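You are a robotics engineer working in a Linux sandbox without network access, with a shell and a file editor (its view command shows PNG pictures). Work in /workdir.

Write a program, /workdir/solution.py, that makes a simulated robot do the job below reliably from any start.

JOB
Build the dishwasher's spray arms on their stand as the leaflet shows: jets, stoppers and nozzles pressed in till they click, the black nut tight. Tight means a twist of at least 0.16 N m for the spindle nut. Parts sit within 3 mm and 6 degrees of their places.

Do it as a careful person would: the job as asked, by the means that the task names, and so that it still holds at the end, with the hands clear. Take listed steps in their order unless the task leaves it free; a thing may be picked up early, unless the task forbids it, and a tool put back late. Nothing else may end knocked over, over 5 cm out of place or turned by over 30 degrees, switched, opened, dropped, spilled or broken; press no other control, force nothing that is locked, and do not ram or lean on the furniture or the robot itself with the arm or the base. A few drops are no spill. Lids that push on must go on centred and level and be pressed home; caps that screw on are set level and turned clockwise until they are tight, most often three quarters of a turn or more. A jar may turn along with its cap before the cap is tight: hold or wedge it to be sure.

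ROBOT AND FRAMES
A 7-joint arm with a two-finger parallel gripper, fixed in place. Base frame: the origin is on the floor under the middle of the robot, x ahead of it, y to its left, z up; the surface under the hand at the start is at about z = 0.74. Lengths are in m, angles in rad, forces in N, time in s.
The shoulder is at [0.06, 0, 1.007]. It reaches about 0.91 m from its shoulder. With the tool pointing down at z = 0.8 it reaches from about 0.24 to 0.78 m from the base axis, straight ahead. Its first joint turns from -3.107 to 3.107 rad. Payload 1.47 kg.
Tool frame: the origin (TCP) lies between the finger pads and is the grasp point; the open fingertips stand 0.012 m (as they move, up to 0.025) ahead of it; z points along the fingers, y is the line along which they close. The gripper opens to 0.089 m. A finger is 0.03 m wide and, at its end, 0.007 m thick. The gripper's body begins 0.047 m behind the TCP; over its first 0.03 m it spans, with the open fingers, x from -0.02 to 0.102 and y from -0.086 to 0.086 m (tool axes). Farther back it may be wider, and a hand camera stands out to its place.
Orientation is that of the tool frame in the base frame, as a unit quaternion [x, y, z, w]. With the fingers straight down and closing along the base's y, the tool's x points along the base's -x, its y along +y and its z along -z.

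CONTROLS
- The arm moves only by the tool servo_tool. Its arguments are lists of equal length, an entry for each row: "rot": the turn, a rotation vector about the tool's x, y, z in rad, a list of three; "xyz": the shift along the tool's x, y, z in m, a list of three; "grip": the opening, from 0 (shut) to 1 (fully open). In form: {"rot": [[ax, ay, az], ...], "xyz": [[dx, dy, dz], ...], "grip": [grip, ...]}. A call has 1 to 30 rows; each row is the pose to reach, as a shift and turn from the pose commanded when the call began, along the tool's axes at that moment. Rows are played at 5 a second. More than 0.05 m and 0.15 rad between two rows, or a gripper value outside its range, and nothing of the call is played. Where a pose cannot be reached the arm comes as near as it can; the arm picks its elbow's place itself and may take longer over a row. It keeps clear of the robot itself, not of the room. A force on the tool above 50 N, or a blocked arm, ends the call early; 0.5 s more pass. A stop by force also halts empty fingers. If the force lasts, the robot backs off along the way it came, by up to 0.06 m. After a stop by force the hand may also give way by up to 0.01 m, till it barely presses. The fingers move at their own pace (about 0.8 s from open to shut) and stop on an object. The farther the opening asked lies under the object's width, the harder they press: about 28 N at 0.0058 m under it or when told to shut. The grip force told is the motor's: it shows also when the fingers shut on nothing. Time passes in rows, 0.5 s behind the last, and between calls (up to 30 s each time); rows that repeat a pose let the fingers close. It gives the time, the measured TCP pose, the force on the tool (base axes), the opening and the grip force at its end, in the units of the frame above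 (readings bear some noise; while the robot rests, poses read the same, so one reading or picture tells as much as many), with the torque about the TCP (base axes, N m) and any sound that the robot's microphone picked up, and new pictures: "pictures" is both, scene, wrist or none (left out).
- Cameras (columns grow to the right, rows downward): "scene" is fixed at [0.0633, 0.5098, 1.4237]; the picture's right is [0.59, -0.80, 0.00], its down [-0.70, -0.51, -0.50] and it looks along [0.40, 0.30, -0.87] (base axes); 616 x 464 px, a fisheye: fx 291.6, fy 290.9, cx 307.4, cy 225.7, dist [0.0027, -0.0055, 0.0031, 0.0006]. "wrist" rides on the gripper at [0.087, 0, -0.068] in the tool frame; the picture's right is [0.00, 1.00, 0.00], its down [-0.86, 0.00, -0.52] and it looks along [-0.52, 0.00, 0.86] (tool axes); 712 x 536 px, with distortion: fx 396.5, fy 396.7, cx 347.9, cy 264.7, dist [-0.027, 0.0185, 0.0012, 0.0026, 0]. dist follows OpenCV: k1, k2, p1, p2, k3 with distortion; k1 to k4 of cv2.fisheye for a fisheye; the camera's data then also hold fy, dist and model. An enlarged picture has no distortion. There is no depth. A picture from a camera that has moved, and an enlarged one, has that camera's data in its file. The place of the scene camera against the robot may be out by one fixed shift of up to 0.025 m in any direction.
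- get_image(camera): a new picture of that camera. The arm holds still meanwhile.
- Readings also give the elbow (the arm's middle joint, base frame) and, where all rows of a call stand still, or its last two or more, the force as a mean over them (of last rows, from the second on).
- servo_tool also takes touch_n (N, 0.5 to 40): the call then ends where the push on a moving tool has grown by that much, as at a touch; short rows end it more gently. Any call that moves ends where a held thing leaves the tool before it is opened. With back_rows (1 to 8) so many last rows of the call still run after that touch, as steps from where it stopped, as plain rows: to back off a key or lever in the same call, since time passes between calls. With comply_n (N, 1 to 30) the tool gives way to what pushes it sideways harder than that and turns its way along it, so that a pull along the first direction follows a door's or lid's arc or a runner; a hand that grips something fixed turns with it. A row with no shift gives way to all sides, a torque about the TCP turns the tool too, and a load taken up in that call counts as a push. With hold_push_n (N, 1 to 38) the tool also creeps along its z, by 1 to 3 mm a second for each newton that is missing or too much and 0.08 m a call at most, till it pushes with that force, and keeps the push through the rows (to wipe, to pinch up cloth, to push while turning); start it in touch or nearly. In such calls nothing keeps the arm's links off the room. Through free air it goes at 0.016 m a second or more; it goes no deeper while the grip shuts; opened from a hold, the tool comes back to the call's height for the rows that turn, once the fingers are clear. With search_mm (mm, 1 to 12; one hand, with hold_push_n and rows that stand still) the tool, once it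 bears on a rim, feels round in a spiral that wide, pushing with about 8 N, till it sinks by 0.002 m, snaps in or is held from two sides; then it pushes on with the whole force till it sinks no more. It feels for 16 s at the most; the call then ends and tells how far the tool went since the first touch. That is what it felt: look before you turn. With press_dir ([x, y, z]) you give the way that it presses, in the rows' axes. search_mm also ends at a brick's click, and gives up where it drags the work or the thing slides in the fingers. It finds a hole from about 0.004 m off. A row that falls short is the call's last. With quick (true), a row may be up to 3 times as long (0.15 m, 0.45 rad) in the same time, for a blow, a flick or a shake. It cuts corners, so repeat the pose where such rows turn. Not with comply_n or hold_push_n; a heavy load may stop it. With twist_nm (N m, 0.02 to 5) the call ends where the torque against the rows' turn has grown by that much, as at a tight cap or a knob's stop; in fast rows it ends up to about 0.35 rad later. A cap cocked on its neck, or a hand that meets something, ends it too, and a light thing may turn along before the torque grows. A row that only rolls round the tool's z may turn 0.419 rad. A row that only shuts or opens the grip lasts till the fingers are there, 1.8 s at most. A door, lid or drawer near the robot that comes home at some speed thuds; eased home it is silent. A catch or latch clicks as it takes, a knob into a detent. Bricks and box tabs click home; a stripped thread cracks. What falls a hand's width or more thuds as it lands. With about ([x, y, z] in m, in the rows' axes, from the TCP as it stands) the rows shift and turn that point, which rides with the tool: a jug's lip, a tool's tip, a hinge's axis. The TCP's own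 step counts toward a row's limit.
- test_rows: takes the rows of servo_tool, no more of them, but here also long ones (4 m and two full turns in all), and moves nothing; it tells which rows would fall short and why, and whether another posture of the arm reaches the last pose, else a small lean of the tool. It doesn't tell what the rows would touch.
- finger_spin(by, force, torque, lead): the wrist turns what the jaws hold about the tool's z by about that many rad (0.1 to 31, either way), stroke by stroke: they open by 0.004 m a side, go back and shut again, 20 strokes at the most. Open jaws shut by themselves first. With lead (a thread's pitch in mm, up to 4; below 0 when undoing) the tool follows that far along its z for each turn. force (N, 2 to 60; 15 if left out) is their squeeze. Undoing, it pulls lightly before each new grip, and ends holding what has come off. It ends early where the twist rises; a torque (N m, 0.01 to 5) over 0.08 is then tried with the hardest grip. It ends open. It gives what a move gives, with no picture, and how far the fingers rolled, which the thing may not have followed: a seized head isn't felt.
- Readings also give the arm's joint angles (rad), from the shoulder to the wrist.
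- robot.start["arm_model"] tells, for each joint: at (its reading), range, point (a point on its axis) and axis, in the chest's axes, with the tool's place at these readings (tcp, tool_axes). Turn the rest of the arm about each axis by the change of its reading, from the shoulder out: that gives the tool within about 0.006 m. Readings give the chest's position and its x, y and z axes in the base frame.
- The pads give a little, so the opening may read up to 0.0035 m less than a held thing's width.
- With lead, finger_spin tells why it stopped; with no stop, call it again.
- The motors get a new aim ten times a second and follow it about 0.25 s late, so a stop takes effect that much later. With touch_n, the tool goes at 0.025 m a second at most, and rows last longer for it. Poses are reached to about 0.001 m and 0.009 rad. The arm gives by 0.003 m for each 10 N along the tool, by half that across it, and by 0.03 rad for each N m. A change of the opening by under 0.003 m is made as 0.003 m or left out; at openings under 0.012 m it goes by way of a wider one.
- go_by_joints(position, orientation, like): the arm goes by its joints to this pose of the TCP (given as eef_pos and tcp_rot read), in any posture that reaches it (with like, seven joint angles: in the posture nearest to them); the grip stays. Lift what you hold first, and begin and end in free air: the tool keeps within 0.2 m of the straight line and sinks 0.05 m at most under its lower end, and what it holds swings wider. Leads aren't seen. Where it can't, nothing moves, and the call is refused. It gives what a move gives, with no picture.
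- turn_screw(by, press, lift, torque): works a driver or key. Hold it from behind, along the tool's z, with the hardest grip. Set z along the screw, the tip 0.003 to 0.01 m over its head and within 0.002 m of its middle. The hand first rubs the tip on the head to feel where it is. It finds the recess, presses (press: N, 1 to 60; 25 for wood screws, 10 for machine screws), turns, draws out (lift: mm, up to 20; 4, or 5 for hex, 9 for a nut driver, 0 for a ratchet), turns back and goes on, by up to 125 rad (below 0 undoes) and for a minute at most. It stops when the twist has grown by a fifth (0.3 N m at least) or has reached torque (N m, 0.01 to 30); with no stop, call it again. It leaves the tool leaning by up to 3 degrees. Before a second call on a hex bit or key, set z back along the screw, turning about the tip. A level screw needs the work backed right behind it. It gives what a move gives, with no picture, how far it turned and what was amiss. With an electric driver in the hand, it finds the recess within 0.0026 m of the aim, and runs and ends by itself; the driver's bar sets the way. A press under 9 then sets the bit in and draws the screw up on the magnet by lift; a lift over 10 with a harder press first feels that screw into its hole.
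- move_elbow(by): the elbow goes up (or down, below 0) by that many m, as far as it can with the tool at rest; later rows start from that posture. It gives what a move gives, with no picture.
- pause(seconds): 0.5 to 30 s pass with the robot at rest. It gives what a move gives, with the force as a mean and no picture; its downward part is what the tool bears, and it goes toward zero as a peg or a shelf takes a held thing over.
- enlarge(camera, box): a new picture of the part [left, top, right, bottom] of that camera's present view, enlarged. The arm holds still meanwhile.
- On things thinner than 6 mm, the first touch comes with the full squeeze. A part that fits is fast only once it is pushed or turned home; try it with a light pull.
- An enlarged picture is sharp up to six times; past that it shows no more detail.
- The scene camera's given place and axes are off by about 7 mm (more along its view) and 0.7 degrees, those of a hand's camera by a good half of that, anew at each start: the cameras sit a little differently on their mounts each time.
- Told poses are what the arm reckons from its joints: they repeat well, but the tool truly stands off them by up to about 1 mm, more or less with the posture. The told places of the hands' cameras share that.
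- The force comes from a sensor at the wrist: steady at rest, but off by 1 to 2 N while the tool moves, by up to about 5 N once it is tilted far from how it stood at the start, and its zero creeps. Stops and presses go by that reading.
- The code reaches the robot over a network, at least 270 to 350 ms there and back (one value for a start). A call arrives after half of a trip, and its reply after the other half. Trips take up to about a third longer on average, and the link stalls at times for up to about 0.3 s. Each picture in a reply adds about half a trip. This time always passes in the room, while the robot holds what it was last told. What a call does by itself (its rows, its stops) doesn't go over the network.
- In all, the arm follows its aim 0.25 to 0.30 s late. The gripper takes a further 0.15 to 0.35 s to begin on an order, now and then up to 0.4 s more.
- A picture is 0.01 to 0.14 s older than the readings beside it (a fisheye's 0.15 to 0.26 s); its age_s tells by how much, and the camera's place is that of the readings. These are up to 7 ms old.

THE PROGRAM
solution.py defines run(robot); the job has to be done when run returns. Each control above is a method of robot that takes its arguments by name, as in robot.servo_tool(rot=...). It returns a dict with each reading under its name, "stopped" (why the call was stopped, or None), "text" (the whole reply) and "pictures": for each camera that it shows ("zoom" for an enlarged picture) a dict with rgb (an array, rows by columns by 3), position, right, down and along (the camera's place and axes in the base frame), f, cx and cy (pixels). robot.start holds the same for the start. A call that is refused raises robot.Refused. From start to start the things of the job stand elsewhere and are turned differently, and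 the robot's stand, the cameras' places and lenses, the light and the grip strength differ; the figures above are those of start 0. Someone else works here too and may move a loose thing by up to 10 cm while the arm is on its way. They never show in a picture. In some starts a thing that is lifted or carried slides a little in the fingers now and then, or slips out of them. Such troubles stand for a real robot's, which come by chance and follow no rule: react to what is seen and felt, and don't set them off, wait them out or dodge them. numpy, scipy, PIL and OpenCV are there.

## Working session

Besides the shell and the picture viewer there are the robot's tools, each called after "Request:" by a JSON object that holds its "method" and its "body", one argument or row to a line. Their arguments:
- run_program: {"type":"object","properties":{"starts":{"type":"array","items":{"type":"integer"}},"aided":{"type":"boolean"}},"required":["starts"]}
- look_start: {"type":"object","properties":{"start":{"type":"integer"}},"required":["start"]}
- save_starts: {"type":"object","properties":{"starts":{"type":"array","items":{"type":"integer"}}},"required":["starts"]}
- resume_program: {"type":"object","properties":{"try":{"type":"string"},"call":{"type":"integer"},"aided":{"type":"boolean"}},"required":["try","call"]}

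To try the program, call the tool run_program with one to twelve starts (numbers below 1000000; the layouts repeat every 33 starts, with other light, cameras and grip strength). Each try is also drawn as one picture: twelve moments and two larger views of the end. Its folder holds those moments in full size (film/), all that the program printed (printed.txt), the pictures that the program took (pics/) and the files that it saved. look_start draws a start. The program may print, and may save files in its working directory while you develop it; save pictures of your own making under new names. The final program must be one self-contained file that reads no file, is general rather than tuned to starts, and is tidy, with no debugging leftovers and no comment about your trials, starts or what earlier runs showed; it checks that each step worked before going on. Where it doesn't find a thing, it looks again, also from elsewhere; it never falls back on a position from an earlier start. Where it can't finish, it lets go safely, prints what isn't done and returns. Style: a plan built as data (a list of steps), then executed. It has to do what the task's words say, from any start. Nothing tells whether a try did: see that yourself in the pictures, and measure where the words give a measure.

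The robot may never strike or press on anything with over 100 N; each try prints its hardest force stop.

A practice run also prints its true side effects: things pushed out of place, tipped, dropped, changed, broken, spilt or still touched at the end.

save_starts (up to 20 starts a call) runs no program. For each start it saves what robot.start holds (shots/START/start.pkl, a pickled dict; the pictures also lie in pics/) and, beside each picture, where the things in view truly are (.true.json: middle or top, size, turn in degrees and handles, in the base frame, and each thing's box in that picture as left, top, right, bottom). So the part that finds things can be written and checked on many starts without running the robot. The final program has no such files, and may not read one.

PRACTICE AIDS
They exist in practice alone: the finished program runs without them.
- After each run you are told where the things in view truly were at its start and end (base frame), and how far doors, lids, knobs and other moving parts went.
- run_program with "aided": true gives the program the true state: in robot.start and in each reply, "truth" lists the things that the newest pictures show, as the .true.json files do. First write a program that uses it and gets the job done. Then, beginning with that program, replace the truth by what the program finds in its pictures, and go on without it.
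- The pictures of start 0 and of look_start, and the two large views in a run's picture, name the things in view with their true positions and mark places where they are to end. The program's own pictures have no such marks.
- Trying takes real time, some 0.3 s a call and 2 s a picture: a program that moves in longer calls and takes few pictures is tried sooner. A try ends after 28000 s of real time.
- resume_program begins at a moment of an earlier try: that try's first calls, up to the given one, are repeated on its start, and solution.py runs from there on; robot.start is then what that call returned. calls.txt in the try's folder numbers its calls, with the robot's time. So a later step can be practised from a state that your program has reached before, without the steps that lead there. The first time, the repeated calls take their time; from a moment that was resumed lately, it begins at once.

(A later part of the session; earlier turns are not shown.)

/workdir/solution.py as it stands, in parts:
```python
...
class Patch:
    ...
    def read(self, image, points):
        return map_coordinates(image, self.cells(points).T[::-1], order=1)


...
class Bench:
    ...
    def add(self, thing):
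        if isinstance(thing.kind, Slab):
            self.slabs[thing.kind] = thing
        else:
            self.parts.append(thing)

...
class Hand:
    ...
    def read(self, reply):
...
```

```bash
sed -n 2000,2362p /workdir/solution.py
```

```text
    def take(self, kind):
        part = self.find(kind)
        for _ in range(5):
            part = self.review(self.uncover(part))
            if not self.planner.has_grip(part):
                self.make_room(part)
            elif self.grasp(part).hold.rank == READY:
                self.lift()
                return self.hand.held
            else:
                part = self.put_away()
        raise Mishap(f"the {kind.name} can't be gripped for fitting")

    def clear_stand(self):
        """Moves the parts that the spray arms would cover."""
        bench, planner = self.bench, self.planner
        bench.note_parts(self.look(bench.stand.centre, 0.3), 0.27)
        for _ in range(len(bench.parts)):
            covered = [part for part in bench.parts if apart(part.centre, bench.stand.centre) < 0.27
                       and self.tries(part) < 4 and not planner.is_handy(part, STACKED_BEFORE[part.kind])]
            if not covered:
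                return
            part = self.review(self.choose(covered, lambda part: not planner.is_handy(part)))
            if planner.has_grip(part):
                self.grasp(part)
                self.put_away()
            else:
                self.make_room(part)

    def recover(self):
        """Gets clear after a mishap, empties the fingers and looks at all anew."""
        hand = self.hand
        hand.shift(np.clip(0.17 - hand.place[2], 0.0, HOVER) * UP, step=0.015)
        if hand.held is not None:
            self.put_down()
        if self.bench.chart is not None:
            self.survey()

    def let_go(self):
        """Sets a part that is still held down on whatever is under it."""
        hand = self.hand
        if hand.held is not None:
            hand.move(at_height(hand.aim, 0.02), touch_n=2.5)
            hand.open_to(hand.opening + 0.01)
            hand.shift(HOVER * UP, step=0.015)


# ---------------------------------------------------------------------------------------------
# Fitting parts
# ---------------------------------------------------------------------------------------------

FIRM_PUSH = 33                  # more newtons than any peg needs


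class Builder(Fetcher):
    """Fits the parts to the stand."""

    last_taken = None           # the entry of STACK that was last in the fingers; it may have slid down by itself

    def check_held(self, view=None):
        """Brings the held part's place in the fingers up to date."""
        hand, held = self.hand, self.hand.held
        top, kind = held.centre + held.half, held.part.kind
        view = view or hand.zoom(hand.place + hand.axes @ top, kind.face + 0.014)
        found = measure_held(view, top, held.axis, top_rims(kind))
        if found is None:
            raise Mishap(f"the {kind.name} doesn't sit right in the fingers")
        slide, axis, ray = found[0] - top, found[1], unit(top - CAMERA_PLACE)
        aside = slide - (slide @ ray) * ray
        if np.arccos(min(axis @ held.axis, 1.0)) > 0.08:
            held.axis = unit(axis * [1, 0, 1])
        if isinstance(kind, Slab):      # its rim is too small to tell the distance, but an arm only sags
            slide = slide - slide[0] / ray[0] * ray
        elif np.linalg.norm(aside) < 0.0015:
            slide = aside + 0.7 * (slide - aside)
        held.centre = top + slide - held.half

    def give_way(self):
        """Yields to what pushes or cocks the held part on the spindle.  Returns whether anything did."""
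        hand, flat = self.hand, np.array([1, 1, 0])
        bore = hand.aim_axes @ hand.held.centre
        cocking = (hand.torque - hand.rest_torque - np.cross(bore, hand.push)) * flat
        cocked, pushed = np.linalg.norm(cocking) > 0.12, np.linalg.norm(hand.push * flat) > 1.5
        swing = turn(0.015 * unit(cocking)) if cocked else np.eye(3)
        hand.move(hand.aim + bore - swing @ bore + GIVE * hand.push, swing @ hand.aim_axes)
        return cocked or pushed

    def slide(self, height):
        """Moves the held part's foot along the spindle to a height.  Returns whether it got there."""
        hand = self.hand
        sense = np.sign(height - hand.foot[2])
        for _ in range(7):
            goal = height + 0.002 * sense - (hand.aim_axes @ hand.held.foot)[2]
            touched = hand.move(at_height(hand.aim, goal), step=0.004, touch_n=5)
            short = sense * (height - hand.foot[2])
            if not touched or short < 0.0015:
                return True
            hand.shift(0.002 * sense * UP, rest=2)
            blocked = -sense * hand.push[2] > 4 and sense * (height - hand.foot[2]) > short - 0.001
            if not self.give_way() and blocked:
                break
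        return short < 0.0025

    def over_spindle(self, kind, seat):
        """Holds the part upright just over the spindle.  Returns the height to lower it to."""
        hand, held = self.hand, self.hand.held
        reach = self.travel(self.planner.spindle_poses(kind, held.foot, seat), "the spindle")
        self.check_held()
        axes = reach.axes @ turn([0, held.upright_lean, 0])
        foot = axes @ held.foot
        hand.move(at_height(self.bench.stand.centre, SPINDLE_TOP + 0.006) - foot, axes)
        hand.tare()
        return max(seat, self.planner.lowest_over_spindle(kind) + foot[2])

    def stack(self, index):
        """Puts a part of the stack over the spindle and lowers it to its seat."""
        hand, bench, (kind, seat) = self.hand, self.bench, STACK[index]
        seat += NUT_TRAVEL * (kind is NUT)
        if self.last_taken == index and self.is_seated(kind, seat):
            bench.stacked = index + 1
            self.survey()
            return
        if self.last_taken == index and isinstance(kind, Slab):
            self.right_arm(kind)
        self.take(kind)
        self.last_taken = index
        height = self.over_spindle(kind, seat)
        home = self.slide(height)
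        nearly = hand.foot[2] < min(height + 0.01, SPINDLE_TOP - 0.012)
        if not (home or nearly) and self.slide(SPINDLE_TOP + 0.02):
            raise Mishap(f"the {kind.name} doesn't go down the spindle")
        hand.move(at_height(hand.aim, hand.place[2]))
        hand.open_to(hand.opening + 0.012)
        hand.move(at_height(hand.aim, SPINDLE_TOP + 0.06), step=0.015)
        if not ((home and height < seat + 0.002) or self.is_seated(kind, seat)):
            raise Mishap(f"the {kind.name} isn't on its seat")
        bench.stacked = index + 1

    def is_seated(self, kind, seat):
        """Whether a part that the fingers didn't lead all the way is on its seat."""
        top = at_height(self.bench.stand.centre, seat + thickness(kind))
        if seat > BOSS_TOP:
            return abs(self.feel_top(top, 0.024 if isinstance(kind, Slab) else 0.017)) < 0.0025
        for twist in (None, 1.0, -1.0, 0.0):
            if twist is not None:
                self.travel(self.planner.viewpoints(top + 0.05 * self.bench.stand.axis, 0.25, [twist]), "the spindle")
            rim = find_rim(self.hand.zoom(top, 0.03), top, kind.face, 0.002, least_score=0.3)
            if rim is not None and apart(rim, top) < 0.0025:
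                return True
        return False

    def feel_top(self, top, opening=0.017):
        """How far over a point the stack ends, felt with a finger on each side of the spindle."""
        hand, planner = self.hand, self.planner
        hand.open_to(opening)
        poses = planner.from_above(top, planner.headings(top), opening, SPINDLE_TOP + 0.045 - top[2])
        reach = self.travel(poses, "the spindle")
        hover = hand.aim
        hand.move(reach.place - 0.004 * UP, reach.axes, step=0.004, touch_n=3)
        rise = hand.place[2] - reach.place[2]
        hand.move(hover, reach.axes, step=0.015)
        return rise

    def tighten_nut(self):
        hand, top = self.hand, at_height(self.bench.stand.centre, NUT_SEAT + NUT.length)
        rise = self.feel_top(top)
        if rise < -0.0025:
            raise Mishap("the nut isn't on the spindle")
        hand.open_to(2 * NUT.radius + 0.012)
        hand.move(at_height(hand.aim, NUT_SEAT + rise + 0.005 + fingertip(2 * NUT.radius)), step=0.01)
        for _ in range(1 + int((rise + 0.001) / 0.0033)):
            if hand.spin(by=14, force=15, torque=0.25, lead=1.5):
                break
        hand.move(opening=0.0, rest=2)
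        free = hand.torque[2]
        for _ in range(25):
            hand.move(axes=hand.aim_axes @ turn([0, 0, 0.012]), rest=2)
            tight = hand.torque[2] - free > NUT_TORQUE + 0.08
            if tight:
                break
        hand.open_to(0.05)
        hand.shift(HOVER * UP, step=0.015)
        if not tight or self.feel_top(top) > 0.0025:
            raise Mishap("the nut isn't tight on its seat")

    def aim_peg(self, reach, arm_kind, distance):
        """Brings the held peg over its hole.  Returns the hole's place."""
        hand, held = self.hand, self.hand.held
        hole = self.bench.hole(arm_kind, distance)
        hole = find_rim(hand.zoom(hole, 0.03), hole, arm_kind.mouth, 0.012 if arm_kind.tipping else 0.004)
        if hole is None:
            raise Mishap("the hole isn't to be seen")
        hand.move(hole + 0.015 * UP - reach.axes @ held.foot, reach.axes)
        view = hand.zoom(hole + 0.018 * UP, 0.022)
        closer = find_rim(view, hole, arm_kind.mouth, 0.003)
        self.check_held(view)
        if -held.foot[0] - PAD_HALF_WIDTH < held.part.kind.stem_length - 0.002:
            raise Mishap(f"the {held.part.kind.name} has slid too far into the fingers")
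        return hole if closer is None else closer

    def bear_down(self, force):
        for _ in range(6):
            if self.hand.push[2] > force:
                return
            self.hand.shift(-0.001 * UP, rest=2)

    def press(self, floor, force, sway=0.0):
        """Pushes down till there is a click, easing whatever binds.  Returns whether there was one."""
        hand, clicks = self.hand, self.hand.clicks
        while hand.clicks <= clicks:
            if hand.push[2] > force or hand.place[2] < floor:
                return False
            hand.shift(GIVE / 2 * hand.push * [1, 1, 0] - 0.002 * UP, rest=2, sway=sway)
        return True

    def insert_peg(self, hole, upright, arm_kind):
        """Leads the held peg into the hole and presses it.  Returns whether it clicked.

        An arm that tips would swing away from a touch on the hole's edge, so there the peg is set
        down beside the hole, leaning as the arm will, and is slid in.
        """
        hand, outward = self.hand, level(bearing(hole - self.bench.stand.centre))
        sink = arm_kind.tipping * apart(hole, self.bench.stand.centre)
        axes = turn(arm_kind.tipping * np.cross(UP, outward)) @ upright
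        mouth = hole - axes @ hand.held.foot - sink * UP
        hand.move(mouth - 0.006 * outward * bool(sink) + (sink + 0.004) * UP, axes)
        hand.tare()
        if sink:
            hand.move(at_height(hand.aim, mouth[2] - 0.001), step=0.003, rest=2)
            self.bear_down(2.5)
            hand.shift(0.01 * outward - 0.001 * UP, step=0.0015, rest=1)
            hand.move(at_height(mouth, hand.aim[2] - 0.001), step=0.002, rest=2)
        else:
            hand.move(mouth - 0.005 * UP, step=0.003, rest=2)
        floor, sway = mouth[2] - hand.held.part.kind.stem_length - 0.002 - sink / 2, 0.0007 * bool(sink)
        return self.press(floor, 11, sway) or (
            hand.place[2] < mouth[2] - 0.002 - sink / 5 and self.press(floor, 19, sway))

    def peg_depth(self, hole, arm_kind):
        """Eases the push and measures how deep the held peg is in the hole."""
        hand = self.hand
        for _ in range(5):
            if hand.push[2] > 5:
                hand.shift(GIVE * (hand.push - 3 * UP), rest=2)
        self.check_held()
        sink = arm_kind.tipping * apart(hole, self.bench.stand.centre)
        return hole[2] - sink - hand.foot[2]

    def set_peg(self, peg, arm_kind, distance):
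        """Takes a peg and puts it into its hole, as far as the grip on it allows."""
        hand, bench = self.hand, self.bench
        held = self.take(peg)
        reach = self.travel(self.planner.peg_poses(arm_kind, distance, held.foot, held.upright_lean, peg), "the hole")
        hover = hand.aim
        for _ in range(3):
            hole = self.aim_peg(reach, arm_kind, distance)
            upright = tool_axes(bearing(reach.axes[:, 2]), held.upright_lean)
            clicks = hand.clicks
            depth = peg.stem_length if self.insert_peg(hole, upright, arm_kind) else self.peg_depth(hole, arm_kind)
            if depth > 0.004:
                break
            hand.move(at_height(hand.aim, reach.place[2] + 0.025), step=0.002)
            hand.move(hover, reach.axes)
        else:
            raise Mishap(f"the {peg.name} doesn't go into its hole")
        bench.pegs[arm_kind, distance] = False
        hand.move(hole - (depth + 0.0015) * UP - upright @ held.foot, upright, step=0.002, rest=2)
        hand.shift(GIVE / 2 * hand.push)
        hand.open_to(2 * peg.radius + 0.006)
        hand.shift(0.03 * UP, step=0.01)
        hand.move(hover + 0.02 * UP)
        bench.pegs[arm_kind, distance] = hand.clicks > clicks

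    def press_home(self, peg, arm_kind, distance):
        """Presses a peg that stands in its hole with the shut fingertips."""
        hand, bench = self.hand, self.bench
        top = bench.hole(arm_kind, distance) + (peg.length - peg.stem_length) * UP
        outward, sink = level(bearing(top - bench.stand.centre)), arm_kind.tipping * abs(distance)
        headings = bearing(outward) + np.pi / 2 * np.arange(4)
        reach = self.travel(self.planner.from_above(top, headings), f"the {peg.name}")
        axes = turn(arm_kind.tipping * np.cross(UP, outward)) @ reach.axes
        place = top + 0.03 * arm_kind.tipping * outward - fingertip(0.0) * axes[:, 2]
        hand.move(place + 0.012 * UP, axes, opening=0.0, step=0.01)
        hand.tare()
        clicks = hand.clicks
        hand.move(place + (0.002 - sink) * UP, step=0.002, rest=2)
        self.press(place[2] - 1.5 * sink - 0.004, FIRM_PUSH)
        firm, rise = hand.push[2] > FIRM_PUSH, hand.place[2] + sink - place[2]
        hand.move(place + 0.005 * UP, step=0.002)
        hand.shift(HOVER * UP)
        if hand.clicks > clicks or (firm and rise < 0.002):
            bench.pegs[arm_kind, distance] = True
        else:
            if not firm:
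                del bench.pegs[arm_kind, distance]
            raise Mishap(f"the {peg.name} doesn't click in")

    def fit_peg(self, peg, arm_kind, distance):
        for stage, due in ((self.set_peg, None), (self.press_home, False)):
            if self.bench.pegs.get((arm_kind, distance)) is due:
                if arm_kind is RINSE_ARM:
                    self.square_rinse_arm()
                stage(peg, arm_kind, distance)


# ---------------------------------------------------------------------------------------------
# The plan
# ---------------------------------------------------------------------------------------------


@dataclass(frozen=True)
class Step:
    name: str
    action: object
    arguments: tuple = ()


def make_plan():
    def stacking(*indices):
        return [Step(f"put the {STACK[index][0].name} on the spindle", Builder.stack, (index,))
                for index in indices]

    def pegs(peg, arm, distances):
        return [Step(f"press a {peg.name} into the {arm.name} at {side * distance:+.3f} m",
                     Builder.fit_peg, (peg, arm, side * distance))
                for distance in distances for side in (-1, 1)]

    clearing = Step("clear the stand", Builder.clear_stand)
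    return [Step("find the stand and the parts", Builder.find_stand),
            clearing, *stacking(0),
            clearing, *stacking(1),
            *pegs(JET, WASH_ARM, WASH_ARM.holes[:-1]),
            *pegs(STOPPER, WASH_ARM, WASH_ARM.holes[-1:]),
            *stacking(2),
            clearing, *stacking(3, 4, 5),
            Step("tighten the nut", Builder.tighten_nut),
            *pegs(NOZZLE, RINSE_ARM, RINSE_ARM.holes),
            Step("leave the rinse arm crosswise", Builder.square_rinse_arm, (0.018,))]


def attempt(builder, step, tries=5):
    """Does a step, trying again after a mishap.  Returns whether it is done."""
    for count in range(tries + 1):
        try:
            if count:
                builder.recover()
            if count < tries:
                step.action(builder, *step.arguments)
                return True
        except Exception as trouble:    # a mishap, a refused call, or a measurement that fails
            print(f"{step.name}: {trouble}")
    return False


def run(robot):
    builder, plan = Builder(robot), make_plan()
    for index, step in enumerate(plan):
        if not attempt(builder, step):
            print("Not done:", "; ".join(left.name for left in plan[index:]))
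            attempt(builder, Step("let go", Builder.let_go), tries=1)
            return
    print("The spray arms are built.")
```

```bash
cd /workdir; python3 - <<'E'
import ast,re,collections
src=open('solution.py').read()
t=ast.parse(src)
names=collections.Counter(re.findall(r'[A-Za-z_][A-Za-z_0-9]*',src))
defs=set()
for n in ast.walk(t):
    if isinstance(n,(ast.FunctionDef,ast.ClassDef)): defs.add(n.name)
    if isinstance(n,ast.Name) and isinstance(n.ctx,ast.Store): defs.add(n.id)
    if isinstance(n,ast.Attribute) and isinstance(n.ctx,ast.Store): defs.add(n.attr)
    if isinstance(n,(ast.Import,ast.ImportFrom)):
        for a in n.names: defs.add(a.asname or a.name)
print([d for d in defs if names[d]<2])
# unused locals / args
for f in ast.walk(t):
    if isinstance(f,ast.FunctionDef):
        st={n.id for n in ast.walk(f) if isinstance(n,ast.Name) and isinstance(n.ctx,ast.Store)}|{a.arg for a in f.args.args}
        ld={n.id for n in ast.walk(f) if isinstance(n,ast.Name) and isinstance(n.ctx,ast.Load)}
        u=st-ld-{'_','self'}
        if u: print(f.name,u)
E
cp solution.py /workdir/dev/final_a.py; md5sum solution.py
```

```text
[]
a8014432527bde88c10152e8fcc7b939  solution.py
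```

Request:
{"method": "run_program", "body": {
  "starts": [1000,1001,1002,1003,1004,1005,1006,1007,1008,1009,1010,1011]
}}

```text
start 1000: the program ran to its end; ended at 1793 s after 937 calls; force stops 0; side effects: none; picture: runs/073_start1000/film.png
truly, at the start (base frame, m): bearing ring middle [0.703, -0.153, 0.744], turned -133.0 degrees; wash arm middle [0.554, 0.313, 0.749], turned -46.0 degrees; spacer middle [0.766, 0.007, 0.753], turned -151.0 degrees; rinse arm middle [0.415, 0.126, 0.748], turned -50.0 degrees; bearing ring middle [0.835, 0.008, 0.744], turned -45.0 degrees; wash jet middle [0.302, 0.446, 0.758], turned 62.0 degrees; wash jet middle [0.5, 0.194, 0.756], turned 172.0 degrees; wash jet middle [0.44, 0.519, 0.748], turned -109.0 degrees; wash jet middle [0.418, 0.567, 0.748], turned -121.0 degrees; wash jet middle [0.258, 0.589, 0.748], turned 66.0 degrees; wash jet middle [0.412, 0.305, 0.756], turned -57.0 degrees; flush stopper middle [0.138, 0.352, 0.748], turned -23.0 degrees; flush stopper middle [0.386, 0.204, 0.749], turned 23.0 degrees; rinse nozzle middle [0.769, 0.095, 0.747], turned 58.0 degrees; rinse nozzle middle [0.842, 0.124, 0.747], turned 160.0 degrees; rinse nozzle middle [0.451, -0.018, 0.747], turned 86.0 degrees
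truly, at the end (base frame, m): wash arm middle [0.452, 0.24, 0.788], turned 135.0 degrees; spacer middle [0.453, 0.24, 0.81], turned -119.0 degrees; rinse arm middle [0.452, 0.24, 0.831], turned -135.0 degrees; bearing ring middle [0.452, 0.24, 0.843], turned -15.0 degrees; wash jet middle [0.516, 0.177, 0.801], turned -110.0 degrees; wash jet middle [0.488, 0.205, 0.801], turned -74.0 degrees; wash jet middle [0.544, 0.148, 0.801], turned -118.0 degrees; wash jet middle [0.389, 0.304, 0.801], turned 103.0 degrees; wash jet middle [0.36, 0.332, 0.801], turned 113.0 degrees; wash jet middle [0.417, 0.275, 0.801], turned 57.0 degrees; flush stopper middle [0.332, 0.36, 0.801], turned 180.0 degrees; flush stopper middle [0.573, 0.12, 0.801], turned 88.0 degrees; rinse nozzle middle [0.496, 0.284, 0.842], turned 177.0 degrees; rinse nozzle middle [0.539, 0.326, 0.842], turned 125.0 degrees; rinse nozzle middle [0.365, 0.155, 0.843], turned 154.0 degrees; rinse nozzle middle [0.408, 0.197, 0.843], turned 133.0 degrees
press a jet into the wash arm at -0.090 m: the fingers missed the jet
The spray arms are built.

start 1001: the program ran to its end; ended at 1697 s after 899 calls; force stops 0; side effects: none; picture: runs/073_start1001/film.png
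truly, at the start (base frame, m): bearing ring middle [0.599, 0.021, 0.744], turned -152.0 degrees; wash arm middle [0.565, 0.475, 0.749], turned 117.0 degrees; spacer middle [0.8, 0.244, 0.753], turned 34.0 degrees; rinse arm middle [0.398, 0.281, 0.748], turned -50.0 degrees; bearing ring middle [0.818, 0.173, 0.744], turned -50.0 degrees; wash jet middle [0.265, 0.399, 0.749], turned 34.0 degrees; wash jet middle [0.147, 0.503, 0.748], turned -62.0 degrees; wash jet middle [0.283, 0.437, 0.748], turned 137.0 degrees; wash jet middle [0.145, 0.558, 0.748], turned 156.0 degrees; wash jet middle [0.195, 0.624, 0.748], turned 35.0 degrees; wash jet middle [0.412, 0.666, 0.748], turned 129.0 degrees; flush stopper middle [0.225, 0.44, 0.748], turned -170.0 degrees; flush stopper middle [0.489, 0.268, 0.748], turned -47.0 degrees; rinse nozzle middle [0.468, 0.126, 0.747], turned -94.0 degrees; rinse nozzle middle [0.721, 0.276, 0.747], turned 72.0 degrees; rinse nozzle middle [0.862, 0.213, 0.747], turned 94.0 degrees
truly, at the end (base frame, m): wash arm middle [0.488, 0.346, 0.788], turned -45.0 degrees; spacer middle [0.487, 0.346, 0.81], turned 15.0 degrees; rinse arm middle [0.488, 0.346, 0.831], turned -135.0 degrees; bearing ring middle [0.487, 0.346, 0.843], turned -23.0 degrees; wash jet middle [0.452, 0.382, 0.801], turned -139.0 degrees; wash jet middle [0.523, 0.311, 0.801], turned -128.0 degrees; wash jet middle [0.396, 0.438, 0.801], turned -48.0 degrees; wash jet middle [0.424, 0.41, 0.801], turned -164.0 degrees; wash jet middle [0.551, 0.283, 0.801], turned -135.0 degrees; wash jet middle [0.579, 0.254, 0.801], turned -102.0 degrees; flush stopper middle [0.608, 0.226, 0.801], turned -95.0 degrees; flush stopper middle [0.368, 0.467, 0.801], turned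 -171.0 degrees; rinse nozzle middle [0.531, 0.39, 0.842], turned 135.0 degrees; rinse nozzle middle [0.401, 0.26, 0.843], turned 123.0 degrees; rinse nozzle middle [0.574, 0.432, 0.842], turned 106.0 degrees; rinse nozzle middle [0.444, 0.302, 0.843], turned -53.0 degrees
press a jet into the wash arm at -0.050 m: the fingers missed the jet
The spray arms are built.

start 1002: the program ran to its end; ended at 1647 s after 865 calls; force stops 0; side effects: none; picture: runs/073_start1002/film.png
truly, at the start (base frame, m): bearing ring middle [0.805, -0.071, 0.744], turned -30.0 degrees; wash arm middle [0.569, 0.286, 0.749], turned -44.0 degrees; spacer middle [0.819, 0.167, 0.753], turned 55.0 degrees; rinse arm middle [0.379, 0.14, 0.748], turned -51.0 degrees; bearing ring middle [0.652, 0.295, 0.744], turned -36.0 degrees; wash jet middle [0.224, 0.262, 0.748], turned 149.0 degrees; wash jet middle [0.355, 0.076, 0.749], turned -16.0 degrees; wash jet middle [0.453, 0.119, 0.749], turned 81.0 degrees; wash jet middle [0.421, 0.32, 0.756], turned 178.0 degrees; wash jet middle [0.245, 0.184, 0.748], turned -147.0 degrees; wash jet middle [0.606, 0.369, 0.748], turned -87.0 degrees; flush stopper middle [0.29, 0.308, 0.748], turned -5.0 degrees; flush stopper middle [0.49, 0.457, 0.748], turned 106.0 degrees; rinse nozzle middle [0.791, 0.084, 0.747], turned -172.0 degrees; rinse nozzle middle [0.575, 0.181, 0.747], turned -47.0 degrees; rinse nozzle middle [0.556, -0.051, 0.747], turned 55.0 degrees
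truly, at the end (base frame, m): bearing ring middle [0.488, 0.205, 0.843], turned 19.0 degrees; wash arm middle [0.488, 0.205, 0.788], turned 135.0 degrees; spacer middle [0.488, 0.205, 0.81], turned 70.0 degrees; rinse arm middle [0.488, 0.205, 0.831], turned -135.0 degrees; wash jet middle [0.552, 0.141, 0.801], turned -124.0 degrees; wash jet middle [0.523, 0.169, 0.801], turned -99.0 degrees; wash jet middle [0.452, 0.24, 0.801], turned -106.0 degrees; wash jet middle [0.395, 0.296, 0.801], turned 123.0 degrees; wash jet middle [0.424, 0.268, 0.801], turned 97.0 degrees; wash jet middle [0.58, 0.113, 0.801], turned -142.0 degrees; flush stopper middle [0.367, 0.325, 0.801], turned 97.0 degrees; flush stopper middle [0.608, 0.085, 0.801], turned -136.0 degrees; rinse nozzle middle [0.573, 0.291, 0.842], turned 165.0 degrees; rinse nozzle middle [0.444, 0.161, 0.842], turned 166.0 degrees; rinse nozzle middle [0.531, 0.249, 0.843], turned 135.0 degrees; rinse nozzle middle [0.402, 0.118, 0.842], turned -82.0 degrees
put the spacer on the spindle: the part slipped out of the fingers
The spray arms are built.

start 1003: the program ran to its end; ended at 981 s after 566 calls; force stops 0; side effects: none; picture: runs/073_start1003/film.png
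truly, at the start (base frame, m): bearing ring middle [0.615, 0.159, 0.744], turned -63.0 degrees; wash arm middle [0.463, 0.393, 0.749], turned -44.0 degrees; spacer middle [0.535, -0.071, 0.753], turned 15.0 degrees; rinse arm middle [0.311, 0.242, 0.748], turned 126.0 degrees; bearing ring middle [0.508, 0.144, 0.744], turned 16.0 degrees; wash jet middle [0.089, 0.423, 0.749], turned -92.0 degrees; wash jet middle [0.101, 0.612, 0.749], turned 151.0 degrees; wash jet middle [0.442, 0.675, 0.748], turned -141.0 degrees; wash jet middle [0.139, 0.371, 0.748], turned -2.0 degrees; wash jet middle [0.063, 0.458, 0.748], turned -127.0 degrees; wash jet middle [0.36, 0.413, 0.748], turned 111.0 degrees; flush stopper middle [0.338, 0.589, 0.748], turned 158.0 degrees; flush stopper middle [0.247, 0.715, 0.748], turned 90.0 degrees; rinse nozzle middle [0.729, 0.2, 0.747], turned 57.0 degrees; rinse nozzle middle [0.419, 0.273, 0.755], turned 50.0 degrees; rinse nozzle middle [0.682, 0.035, 0.747], turned 132.0 degrees
truly, at the end (base frame, m): bearing ring middle [0.615, 0.159, 0.744], turned -63.0 degrees; wash arm middle [0.382, 0.312, 0.788], turned 135.0 degrees; spacer middle [0.535, -0.071, 0.753], turned 15.0 degrees; rinse arm middle [0.311, 0.242, 0.748], turned 126.0 degrees; wash jet middle [0.417, 0.276, 0.801], turned -88.0 degrees; wash jet middle [0.318, 0.375, 0.801], turned 166.0 degrees; wash jet middle [0.29, 0.404, 0.801], turned 173.0 degrees; wash jet middle [0.346, 0.347, 0.801], turned -82.0 degrees; wash jet middle [0.418, 0.539, 0.752], turned 21.0 degrees; wash jet middle [0.445, 0.248, 0.801], turned -115.0 degrees; flush stopper middle [0.338, 0.589, 0.748], turned 158.0 degrees; flush stopper middle [0.247, 0.715, 0.748], turned 90.0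 degrees; rinse nozzle middle [0.729, 0.2, 0.747], turned 57.0 degrees; rinse nozzle middle [0.663, 0.261, 0.747], turned -16.0 degrees; rinse nozzle middle [0.682, 0.035, 0.747], turned 132.0 degrees; rinse nozzle middle [0.436, 0.126, 0.747], turned 83.0 degrees
press a jet into the wash arm at -0.050 m: the jet isn't where it was
press a jet into the wash arm at -0.090 m: the part slipped out of the fingers
press a jet into the wash arm at +0.130 m: no jet is to be seen
press a jet into the wash arm at +0.130 m: no jet is to be seen
press a jet into the wash arm at +0.130 m: no jet is to be seen
press a jet into the wash arm at +0.130 m: no jet is to be seen
press a jet into the wash arm at +0.130 m: no jet is to be seen
Not done: press a jet into the wash arm at +0.130 m; press a stopper into the wash arm at -0.170 m; press a stopper into the wash arm at +0.170 m; put the spacer on the spindle; clear the stand; put the rinse arm on the spindle; put the bearing ring on the spindle; put the spindle nut on the spindle; tighten the nut; press a nozzle into the rinse arm at -0.062 m; press a nozzle into the rinse arm at +0.062 m; press a nozzle into the rinse arm at -0.122 m; press a nozzle into the rinse arm at +0.122 m; leave the rinse arm crosswise

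start 1004: the program ran to its end; ended at 1413 s after 803 calls; force stops 0; side effects: none; picture: runs/073_start1004/film.png
truly, at the start (base frame, m): bearing ring middle [0.464, 0.026, 0.744], turned -150.0 degrees; wash arm middle [0.498, 0.357, 0.749], turned -46.0 degrees; spacer middle [0.62, 0.135, 0.753], turned -118.0 degrees; rinse arm middle [0.247, 0.255, 0.748], turned 135.0 degrees; bearing ring middle [0.398, 0.214, 0.744], turned 73.0 degrees; wash jet middle [0.079, 0.494, 0.748], turned 130.0 degrees; wash jet middle [0.429, 0.31, 0.756], turned 123.0 degrees; wash jet middle [0.322, 0.569, 0.748], turned -64.0 degrees; wash jet middle [0.132, 0.585, 0.748], turned 68.0 degrees; wash jet middle [0.102, 0.368, 0.748], turned -10.0 degrees; wash jet middle [0.081, 0.429, 0.748], turned -160.0 degrees; flush stopper middle [0.199, 0.366, 0.748], turned 126.0 degrees; flush stopper middle [0.327, 0.245, 0.748], turned -125.0 degrees; rinse nozzle middle [0.443, 0.127, 0.747], turned -25.0 degrees; rinse nozzle middle [0.441, 0.245, 0.755], turned -169.0 degrees; rinse nozzle middle [0.563, 0.168, 0.755], turned -123.0 degrees
truly, at the end (base frame, m): wash arm middle [0.417, 0.276, 0.788], turned 135.0 degrees; spacer middle [0.416, 0.276, 0.81], turned -95.0 degrees; rinse arm middle [0.417, 0.276, 0.831], turned 45.0 degrees; wash jet middle [0.353, 0.34, 0.801], turned 174.0 degrees; wash jet middle [0.325, 0.368, 0.801], turned -128.0 degrees; wash jet middle [0.508, 0.184, 0.801], turned -82.0 degrees; wash jet middle [0.48, 0.212, 0.801], turned -100.0 degrees; wash jet middle [0.382, 0.311, 0.801], turned -98.0 degrees; wash jet middle [0.452, 0.24, 0.801], turned -94.0 degrees; flush stopper middle [0.537, 0.155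, 0.801], turned -119.0 degrees; flush stopper middle [0.297, 0.396, 0.801], turned -178.0 degrees; rinse nozzle middle [0.443, 0.127, 0.747], turned -25.0 degrees; rinse nozzle middle [0.696, 0.119, 0.747], turned -170.0 degrees; rinse nozzle middle [0.696, -0.02, 0.747], turned 178.0 degrees; rinse nozzle middle [0.66, 0.194, 0.747], turned -13.0 degrees; nozzle board middle [0.59, 0.025, 0.747], turned -45.0 degrees
put the bearing ring on the spindle: the part slipped out of the fingers
put the bearing ring on the spindle: the bearing ring isn't where it was
put the bearing ring on the spindle: the bearing ring isn't where it was
put the bearing ring on the spindle: no bearing ring is to be seen
put the bearing ring on the spindle: the bearing ring isn't where it was
put the bearing ring on the spindle: the bearing ring isn't where it was
Not done: put the bearing ring on the spindle; put the spindle nut on the spindle; tighten the nut; press a nozzle into the rinse arm at -0.062 m; press a nozzle into the rinse arm at +0.062 m; press a nozzle into the rinse arm at -0.122 m; press a nozzle into the rinse arm at +0.122 m; leave the rinse arm crosswise

start 1005: the program ran to its end; ended at 1487 s after 789 calls; force stops 0; side effects: none; picture: runs/073_start1005/film.png
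truly, at the start (base frame, m): bearing ring middle [0.556, -0.355, 0.744], turned -63.0 degrees; wash arm middle [0.611, 0.053, 0.749], turned 105.0 degrees; spacer middle [0.524, -0.165, 0.753], turned -180.0 degrees; rinse arm middle [0.375, -0.049, 0.748], turned -114.0 degrees; bearing ring middle [0.629, -0.197, 0.744], turned -28.0 degrees; wash jet middle [0.586, 0.271, 0.749], turned 177.0 degrees; wash jet middle [0.673, 0.363, 0.749], turned 127.0 degrees; wash jet middle [0.353, 0.211, 0.748], turned -96.0 degrees; wash jet middle [0.477, 0.455, 0.748], turned -100.0 degrees; wash jet middle [0.413, 0.17, 0.748], turned -143.0 degrees; wash jet middle [0.41, 0.211, 0.748], turned -177.0 degrees; flush stopper middle [0.419, 0.119, 0.748], turned -46.0 degrees; flush stopper middle [0.635, 0.413, 0.748], turned 162.0 degrees; rinse nozzle middle [0.411, -0.346, 0.747], turned 3.0 degrees; rinse nozzle middle [0.504, 0.09, 0.755], turned 50.0 degrees; rinse nozzle middle [0.454, -0.369, 0.747], turned -158.0 degrees
truly, at the end (base frame, m): bearing ring middle [0.489, 0.05, 0.843], turned -22.0 degrees; wash arm middle [0.49, 0.05, 0.788], turned 90.0 degrees; spacer middle [0.49, 0.05, 0.81], turned -155.0 degrees; rinse arm middle [0.49, 0.05, 0.831], turned -180.0 degrees; wash jet middle [0.489, -0.04, 0.801], turned -15.0 degrees; wash jet middle [0.489, -0.08, 0.801], turned -145.0 degrees; wash jet middle [0.49, 0.14, 0.801], turned 63.0 degrees; wash jet middle [0.49, 0.18, 0.801], turned 153.0 degrees; wash jet middle [0.49, 0.0, 0.801], turned -40.0 degrees; wash jet middle [0.49, 0.1, 0.801], turned 140.0 degrees; flush stopper middle [0.49, 0.22, 0.801], turned 160.0 degrees; flush stopper middle [0.489, -0.12, 0.801], turned -121.0 degrees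; rinse nozzle middle [0.552, 0.05, 0.842], turned -91.0 degrees; rinse nozzle middle [0.428, 0.05, 0.844], turned -83.0 degrees; rinse nozzle middle [0.368, 0.049, 0.842], turned 90.0 degrees; rinse nozzle middle [0.612, 0.05, 0.842], turned 167.0 degrees
press a jet into the wash arm at -0.090 m: the fingers missed the jet
press a nozzle into the rinse arm at +0.122 m: the part slipped out of the fingers
The spray arms are built.

start 1006: the program ran to its end; ended at 1646 s after 874 calls; force stops 0; side effects: none; picture: runs/073_start1006/film.png
truly, at the start (base frame, m): bearing ring middle [0.75, -0.268, 0.744], turned -71.0 degrees; wash arm middle [0.665, -0.058, 0.749], turned -96.0 degrees; spacer middle [0.603, -0.52, 0.753], turned 152.0 degrees; rinse arm middle [0.427, -0.173, 0.748], turned -88.0 degrees; bearing ring middle [0.65, -0.344, 0.744], turned 143.0 degrees; wash jet middle [0.545, 0.35, 0.748], turned 90.0 degrees; wash jet middle [0.399, 0.321, 0.749], turned 161.0 degrees; wash jet middle [0.49, -0.014, 0.748], turned 77.0 degrees; wash jet middle [0.733, 0.106, 0.748], turned 86.0 degrees; wash jet middle [0.548, -0.025, 0.756], turned 2.0 degrees; wash jet middle [0.413, 0.052, 0.748], turned -61.0 degrees; flush stopper middle [0.627, 0.313, 0.748], turned 117.0 degrees; flush stopper middle [0.583, 0.127, 0.748], turned -170.0 degrees; rinse nozzle middle [0.732, -0.453, 0.747], turned -99.0 degrees; rinse nozzle middle [0.362, -0.338, 0.747], turned 56.0 degrees; rinse nozzle middle [0.54, -0.27, 0.755], turned -37.0 degrees
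truly, at the end (base frame, m): bearing ring middle [0.539, -0.1, 0.843], turned -60.0 degrees; wash arm middle [0.54, -0.1, 0.788], turned 90.0 degrees; spacer middle [0.54, -0.1, 0.81], turned -174.0 degrees; rinse arm middle [0.539, -0.1, 0.831], turned 179.0 degrees; wash jet middle [0.54, 0.03, 0.801], turned 139.0 degrees; wash jet middle [0.54, -0.19, 0.801], turned -161.0 degrees; wash jet middle [0.54, -0.23, 0.801], turned 179.0 degrees; wash jet middle [0.54, -0.01, 0.801], turned 128.0 degrees; wash jet middle [0.54, -0.05, 0.801], turned -165.0 degrees; wash jet middle [0.54, -0.15, 0.801], turned -152.0 degrees; flush stopper middle [0.54, 0.07, 0.801], turned 140.0 degrees; flush stopper middle [0.54, -0.27, 0.801], turned -161.0 degrees; rinse nozzle middle [0.417, -0.099, 0.842], turned 97.0 degrees; rinse nozzle middle [0.661, -0.102, 0.842], turned 120.0 degrees; rinse nozzle middle [0.601, -0.101, 0.843], turned 91.0 degrees; rinse nozzle middle [0.477, -0.1, 0.843], turned 98.0 degrees
clear the stand: the part slipped out of the fingers
The spray arms are built.

start 1007: the program ran to its end; ended at 1424 s after 746 calls; force stops 0; side effects: none; picture: runs/073_start1007/film.png
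truly, at the start (base frame, m): bearing ring middle [0.535, 0.367, 0.744], turned 34.0 degrees; wash arm middle [0.404, 0.398, 0.749], turned -45.0 degrees; spacer middle [0.708, 0.031, 0.753], turned 10.0 degrees; rinse arm middle [0.278, 0.241, 0.748], turned -43.0 degrees; bearing ring middle [0.753, 0.168, 0.744], turned 49.0 degrees; wash jet middle [0.303, 0.292, 0.748], turned -49.0 degrees; wash jet middle [0.0, 0.478, 0.749], turned 69.0 degrees; wash jet middle [0.05, 0.46, 0.748], turned 10.0 degrees; wash jet middle [0.206, 0.386, 0.748], turned 112.0 degrees; wash jet middle [0.196, 0.753, 0.748], turned -160.0 degrees; wash jet middle [0.102, 0.424, 0.748], turned -163.0 degrees; flush stopper middle [0.005, 0.57, 0.748], turned -21.0 degrees; flush stopper middle [0.146, 0.491, 0.748], turned -32.0 degrees; rinse nozzle middle [0.368, 0.23, 0.747], turned -90.0 degrees; rinse nozzle middle [0.594, 0.224, 0.747], turned -100.0 degrees; rinse nozzle middle [0.259, 0.187, 0.747], turned -167.0 degrees
truly, at the end (base frame, m): wash arm middle [0.346, 0.346, 0.788], turned -45.0 degrees; spacer middle [0.346, 0.346, 0.81], turned 60.0 degrees; rinse arm middle [0.346, 0.346, 0.831], turned -135.0 degrees; bearing ring middle [0.346, 0.346, 0.843], turned 86.0 degrees; wash jet middle [0.311, 0.382, 0.801], turned -176.0 degrees; wash jet middle [0.254, 0.438, 0.801], turned -164.0 degrees; wash jet middle [0.41, 0.283, 0.801], turned -92.0 degrees; wash jet middle [0.382, 0.311, 0.801], turned -89.0 degrees; wash jet middle [0.438, 0.255, 0.801], turned -79.0 degrees; wash jet middle [0.282, 0.41, 0.801], turned -170.0 degrees; flush stopper middle [0.226, 0.466, 0.801], turned -157.0 degrees; flush stopper middle [0.467, 0.226, 0.801], turned -139.0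 degrees; rinse nozzle middle [0.303, 0.302, 0.842], turned 135.0 degrees; rinse nozzle middle [0.431, 0.433, 0.842], turned -46.0 degrees; rinse nozzle middle [0.389, 0.39, 0.842], turned 136.0 degrees; rinse nozzle middle [0.26, 0.259, 0.842], turned -10.0 degrees
The spray arms are built.

start 1008: the program ran to its end; ended at 1677 s after 861 calls; force stops 0; side effects: none; picture: runs/073_start1008/film.png
truly, at the start (base frame, m): bearing ring middle [0.642, -0.059, 0.744], turned -77.0 degrees; wash arm middle [0.486, 0.304, 0.749], turned 135.0 degrees; spacer middle [0.729, 0.161, 0.753], turned -104.0 degrees; rinse arm middle [0.337, 0.204, 0.748], turned 128.0 degrees; bearing ring middle [0.454, 0.028, 0.744], turned 130.0 degrees; wash jet middle [0.373, 0.616, 0.749], turned 144.0 degrees; wash jet middle [0.178, 0.333, 0.749], turned 107.0 degrees; wash jet middle [0.126, 0.344, 0.748], turned 46.0 degrees; wash jet middle [0.473, 0.511, 0.748], turned -140.0 degrees; wash jet middle [0.062, 0.411, 0.748], turned -2.0 degrees; wash jet middle [0.178, 0.407, 0.748], turned 36.0 degrees; flush stopper middle [0.046, 0.506, 0.748], turned 35.0 degrees; flush stopper middle [0.242, 0.379, 0.748], turned -136.0 degrees; rinse nozzle middle [0.52, 0.427, 0.747], turned -159.0 degrees; rinse nozzle middle [0.542, 0.367, 0.747], turned 144.0 degrees; rinse nozzle middle [0.739, 0.108, 0.747], turned -147.0 degrees
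truly, at the end (base frame, m): wash arm middle [0.382, 0.311, 0.788], turned -45.0 degrees; spacer middle [0.381, 0.311, 0.81], turned -75.0 degrees; rinse arm middle [0.381, 0.311, 0.831], turned 45.0 degrees; wash jet middle [0.474, 0.219, 0.801], turned -157.0 degrees; wash jet middle [0.346, 0.347, 0.801], turned -151.0 degrees; wash jet middle [0.318, 0.375, 0.801], turned 34.0 degrees; wash jet middle [0.29, 0.403, 0.801], turned -153.0 degrees; wash jet middle [0.445, 0.247, 0.801], turned -95.0 degrees; wash jet middle [0.417, 0.276, 0.801], turned -87.0 degrees; flush stopper middle [0.502, 0.191, 0.801], turned -107.0 degrees; flush stopper middle [0.262, 0.432, 0.801], turned -63.0 degrees; rinse nozzle middle [0.467, 0.397, 0.842], turned 172.0 degrees; rinse nozzle middle [0.338, 0.267, 0.843], turned -167.0 degrees; rinse nozzle middle [0.295, 0.224, 0.843], turned -45.0 degrees; rinse nozzle middle [0.425, 0.355, 0.842], turned -44.0 degrees; spindle nut middle [0.382, 0.311, 0.859], turned -127.0 degrees
press a jet into the wash arm at -0.090 m: the jet isn't where it was
press a jet into the wash arm at +0.130 m: the part slipped out of the fingers
The spray arms are built.

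start 1009: the program ran to its end; ended at 1679 s after 835 calls; force stops 0; side effects: none; picture: runs/073_start1009/film.png
truly, at the start (base frame, m): bearing ring middle [0.735, 0.131, 0.744], turned -57.0 degrees; wash arm middle [0.534, 0.322, 0.749], turned -44.0 degrees; spacer middle [0.573, -0.1, 0.753], turned -7.0 degrees; rinse arm middle [0.293, 0.201, 0.748], turned -49.0 degrees; bearing ring middle [0.472, 0.092, 0.744], turned 60.0 degrees; wash jet middle [0.353, 0.456, 0.748], turned 150.0 degrees; wash jet middle [0.365, 0.41, 0.748], turned 52.0 degrees; wash jet middle [0.364, 0.228, 0.748], turned -127.0 degrees; wash jet middle [0.488, 0.28, 0.748], turned -45.0 degrees; wash jet middle [0.24, 0.337, 0.748], turned -163.0 degrees; wash jet middle [0.268, 0.356, 0.749], turned -149.0 degrees; flush stopper middle [0.251, 0.298, 0.749], turned -15.0 degrees; flush stopper middle [0.548, 0.422, 0.748], turned -163.0 degrees; rinse nozzle middle [0.494, 0.22, 0.755], turned -91.0 degrees; rinse nozzle middle [0.504, 0.06, 0.747], turned 38.0 degrees; rinse nozzle middle [0.407, 0.26, 0.755], turned 170.0 degrees
truly, at the end (base frame, m): wash arm middle [0.452, 0.24, 0.788], turned 135.0 degrees; rinse arm middle [0.452, 0.24, 0.831], turned -136.0 degrees; wash jet middle [0.544, 0.148, 0.801], turned -92.0 degrees; wash jet middle [0.388, 0.304, 0.801], turned -37.0 degrees; wash jet middle [0.417, 0.275, 0.801], turned 85.0 degrees; wash jet middle [0.488, 0.205, 0.801], turned -91.0 degrees; wash jet middle [0.36, 0.332, 0.801], turned 99.0 degrees; wash jet middle [0.516, 0.177, 0.801], turned 52.0 degrees; flush stopper middle [0.332, 0.36, 0.801], turned -44.0 degrees; flush stopper middle [0.573, 0.12, 0.801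], turned -76.0 degrees; rinse nozzle middle [0.497, 0.283, 0.842], turned 166.0 degrees; rinse nozzle middle [0.408, 0.197, 0.842], turned 134.0 degrees; rinse nozzle middle [0.54, 0.325, 0.842], turned 102.0 degrees; rinse nozzle middle [0.365, 0.155, 0.842], turned 141.0 degrees; spindle nut middle [0.453, 0.24, 0.859], turned -131.0 degrees; jet board middle [0.247, 0.46, 0.747], turned -45.0 degrees
put the bearing ring on the spindle: the fingers missed the bearing ring
The spray arms are built.

start 1010: the program ran to its end; ended at 1582 s after 789 calls; force stops 0; side effects: none; picture: runs/073_start1010/film.png
truly, at the start (base frame, m): bearing ring middle [0.737, 0.302, 0.744], turned -86.0 degrees; wash arm middle [0.413, 0.421, 0.749], turned 127.0 degrees; spacer middle [0.475, -0.005, 0.753], turned -138.0 degrees; rinse arm middle [0.267, 0.228, 0.748], turned -26.0 degrees; bearing ring middle [0.598, 0.194, 0.744], turned -97.0 degrees; wash jet middle [0.276, 0.709, 0.749], turned 8.0 degrees; wash jet middle [0.295, 0.32, 0.748], turned -73.0 degrees; flush stopper middle [0.164, 0.384, 0.748], turned -87.0 degrees; rinse nozzle middle [0.634, 0.053, 0.747], turned 153.0 degrees; rinse nozzle middle [0.434, 0.127, 0.747], turned -110.0 degrees; rinse nozzle middle [0.81, 0.244, 0.747], turned -35.0 degrees; rinse nozzle middle [0.488, 0.234, 0.755], turned -143.0 degrees; spindle nut middle [0.614, 0.296, 0.75], turned -51.0 degrees; leaflet middle [0.516, 0.56, 0.873], turned -45.0 degrees; jet board middle [0.141, 0.566, 0.747], turned -45.0 degrees
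truly, at the end (base frame, m): wash arm middle [0.346, 0.346, 0.788], turned 135.0 degrees; rinse arm middle [0.346, 0.346, 0.831], turned -134.0 degrees; wash jet middle [0.438, 0.254, 0.801], turned -110.0 degrees; wash jet middle [0.311, 0.382, 0.801], turned -142.0 degrees; wash jet middle [0.41, 0.282, 0.801], turned -91.0 degrees; wash jet middle [0.283, 0.41, 0.801], turned -170.0 degrees; wash jet middle [0.381, 0.311, 0.801], turned -89.0 degrees; wash jet middle [0.254, 0.438, 0.801], turned -177.0 degrees; flush stopper middle [0.466, 0.226, 0.801], turned -107.0 degrees; flush stopper middle [0.226, 0.467, 0.801], turned -159.0 degrees; rinse nozzle middle [0.261, 0.259, 0.842], turned 130.0 degrees; rinse nozzle middle [0.303, 0.302, 0.843], turned -45.0 degrees; rinse nozzle middle [0.431, 0.433, 0.842], turned -14.0 degrees; rinse nozzle middle [0.389, 0.39, 0.842], turned 166.0 degrees; spindle nut middle [0.346, 0.347, 0.859], turned -24.0 degrees; leaflet middle [0.516, 0.56, 0.873], turned -45.0 degrees
The spray arms are built.

start 1011: the program ran to its end; ended at 1653 s after 840 calls; force stops 0; side effects: none; picture: runs/073_start1011/film.png
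truly, at the start (base frame, m): bearing ring middle [0.546, -0.078, 0.744], turned 122.0 degrees; wash arm middle [0.534, 0.298, 0.749], turned -47.0 degrees; spacer middle [0.782, 0.117, 0.753], turned 92.0 degrees; rinse arm middle [0.424, 0.094, 0.748], turned -43.0 degrees; bearing ring middle [0.587, -0.11, 0.744], turned -46.0 degrees; wash jet middle [0.213, 0.257, 0.748], turned -128.0 degrees; wash jet middle [0.423, 0.526, 0.749], turned -29.0 degrees; wash jet middle [0.399, 0.277, 0.756], turned -154.0 degrees; wash jet middle [0.364, 0.178, 0.748], turned -160.0 degrees; wash jet middle [0.333, 0.621, 0.748], turned -54.0 degrees; flush stopper middle [0.384, 0.341, 0.756], turned 58.0 degrees; flush stopper middle [0.286, 0.632, 0.748], turned 51.0 degrees; rinse nozzle middle [0.881, 0.038, 0.747], turned -88.0 degrees; rinse nozzle middle [0.356, 0.09, 0.747], turned 17.0 degrees; rinse nozzle middle [0.662, 0.286, 0.747], turned -40.0 degrees; rinse nozzle middle [0.703, 0.157, 0.747], turned -60.0 degrees
truly, at the end (base frame, m): wash arm middle [0.452, 0.24, 0.788], turned 135.0 degrees; spacer middle [0.452, 0.24, 0.81], turned 114.0 degrees; rinse arm middle [0.452, 0.24, 0.831], turned -135.0 degrees; bearing ring middle [0.452, 0.24, 0.843], turned -3.0 degrees; wash jet middle [0.389, 0.304, 0.801], turned 102.0 degrees; wash jet middle [0.544, 0.149, 0.801], turned -129.0 degrees; wash jet middle [0.488, 0.205, 0.801], turned -79.0 degrees; wash jet middle [0.417, 0.276, 0.801], turned -38.0 degrees; wash jet middle [0.36, 0.332, 0.801], turned 96.0 degrees; wash jet middle [0.516, 0.177, 0.801], turned -111.0 degrees; flush stopper middle [0.332, 0.361, 0.801], turned -154.0 degrees; flush stopper middle [0.573, 0.12, 0.801], turned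 -124.0 degrees; rinse nozzle middle [0.538, 0.326, 0.842], turned 170.0 degrees; rinse nozzle middle [0.366, 0.154, 0.843], turned 178.0 degrees; rinse nozzle middle [0.408, 0.196, 0.843], turned 136.0 degrees; rinse nozzle middle [0.496, 0.284, 0.842], turned 136.0 degrees
put the spindle nut on the spindle: the spindle nut isn't where it was
The spray arms are built.
```

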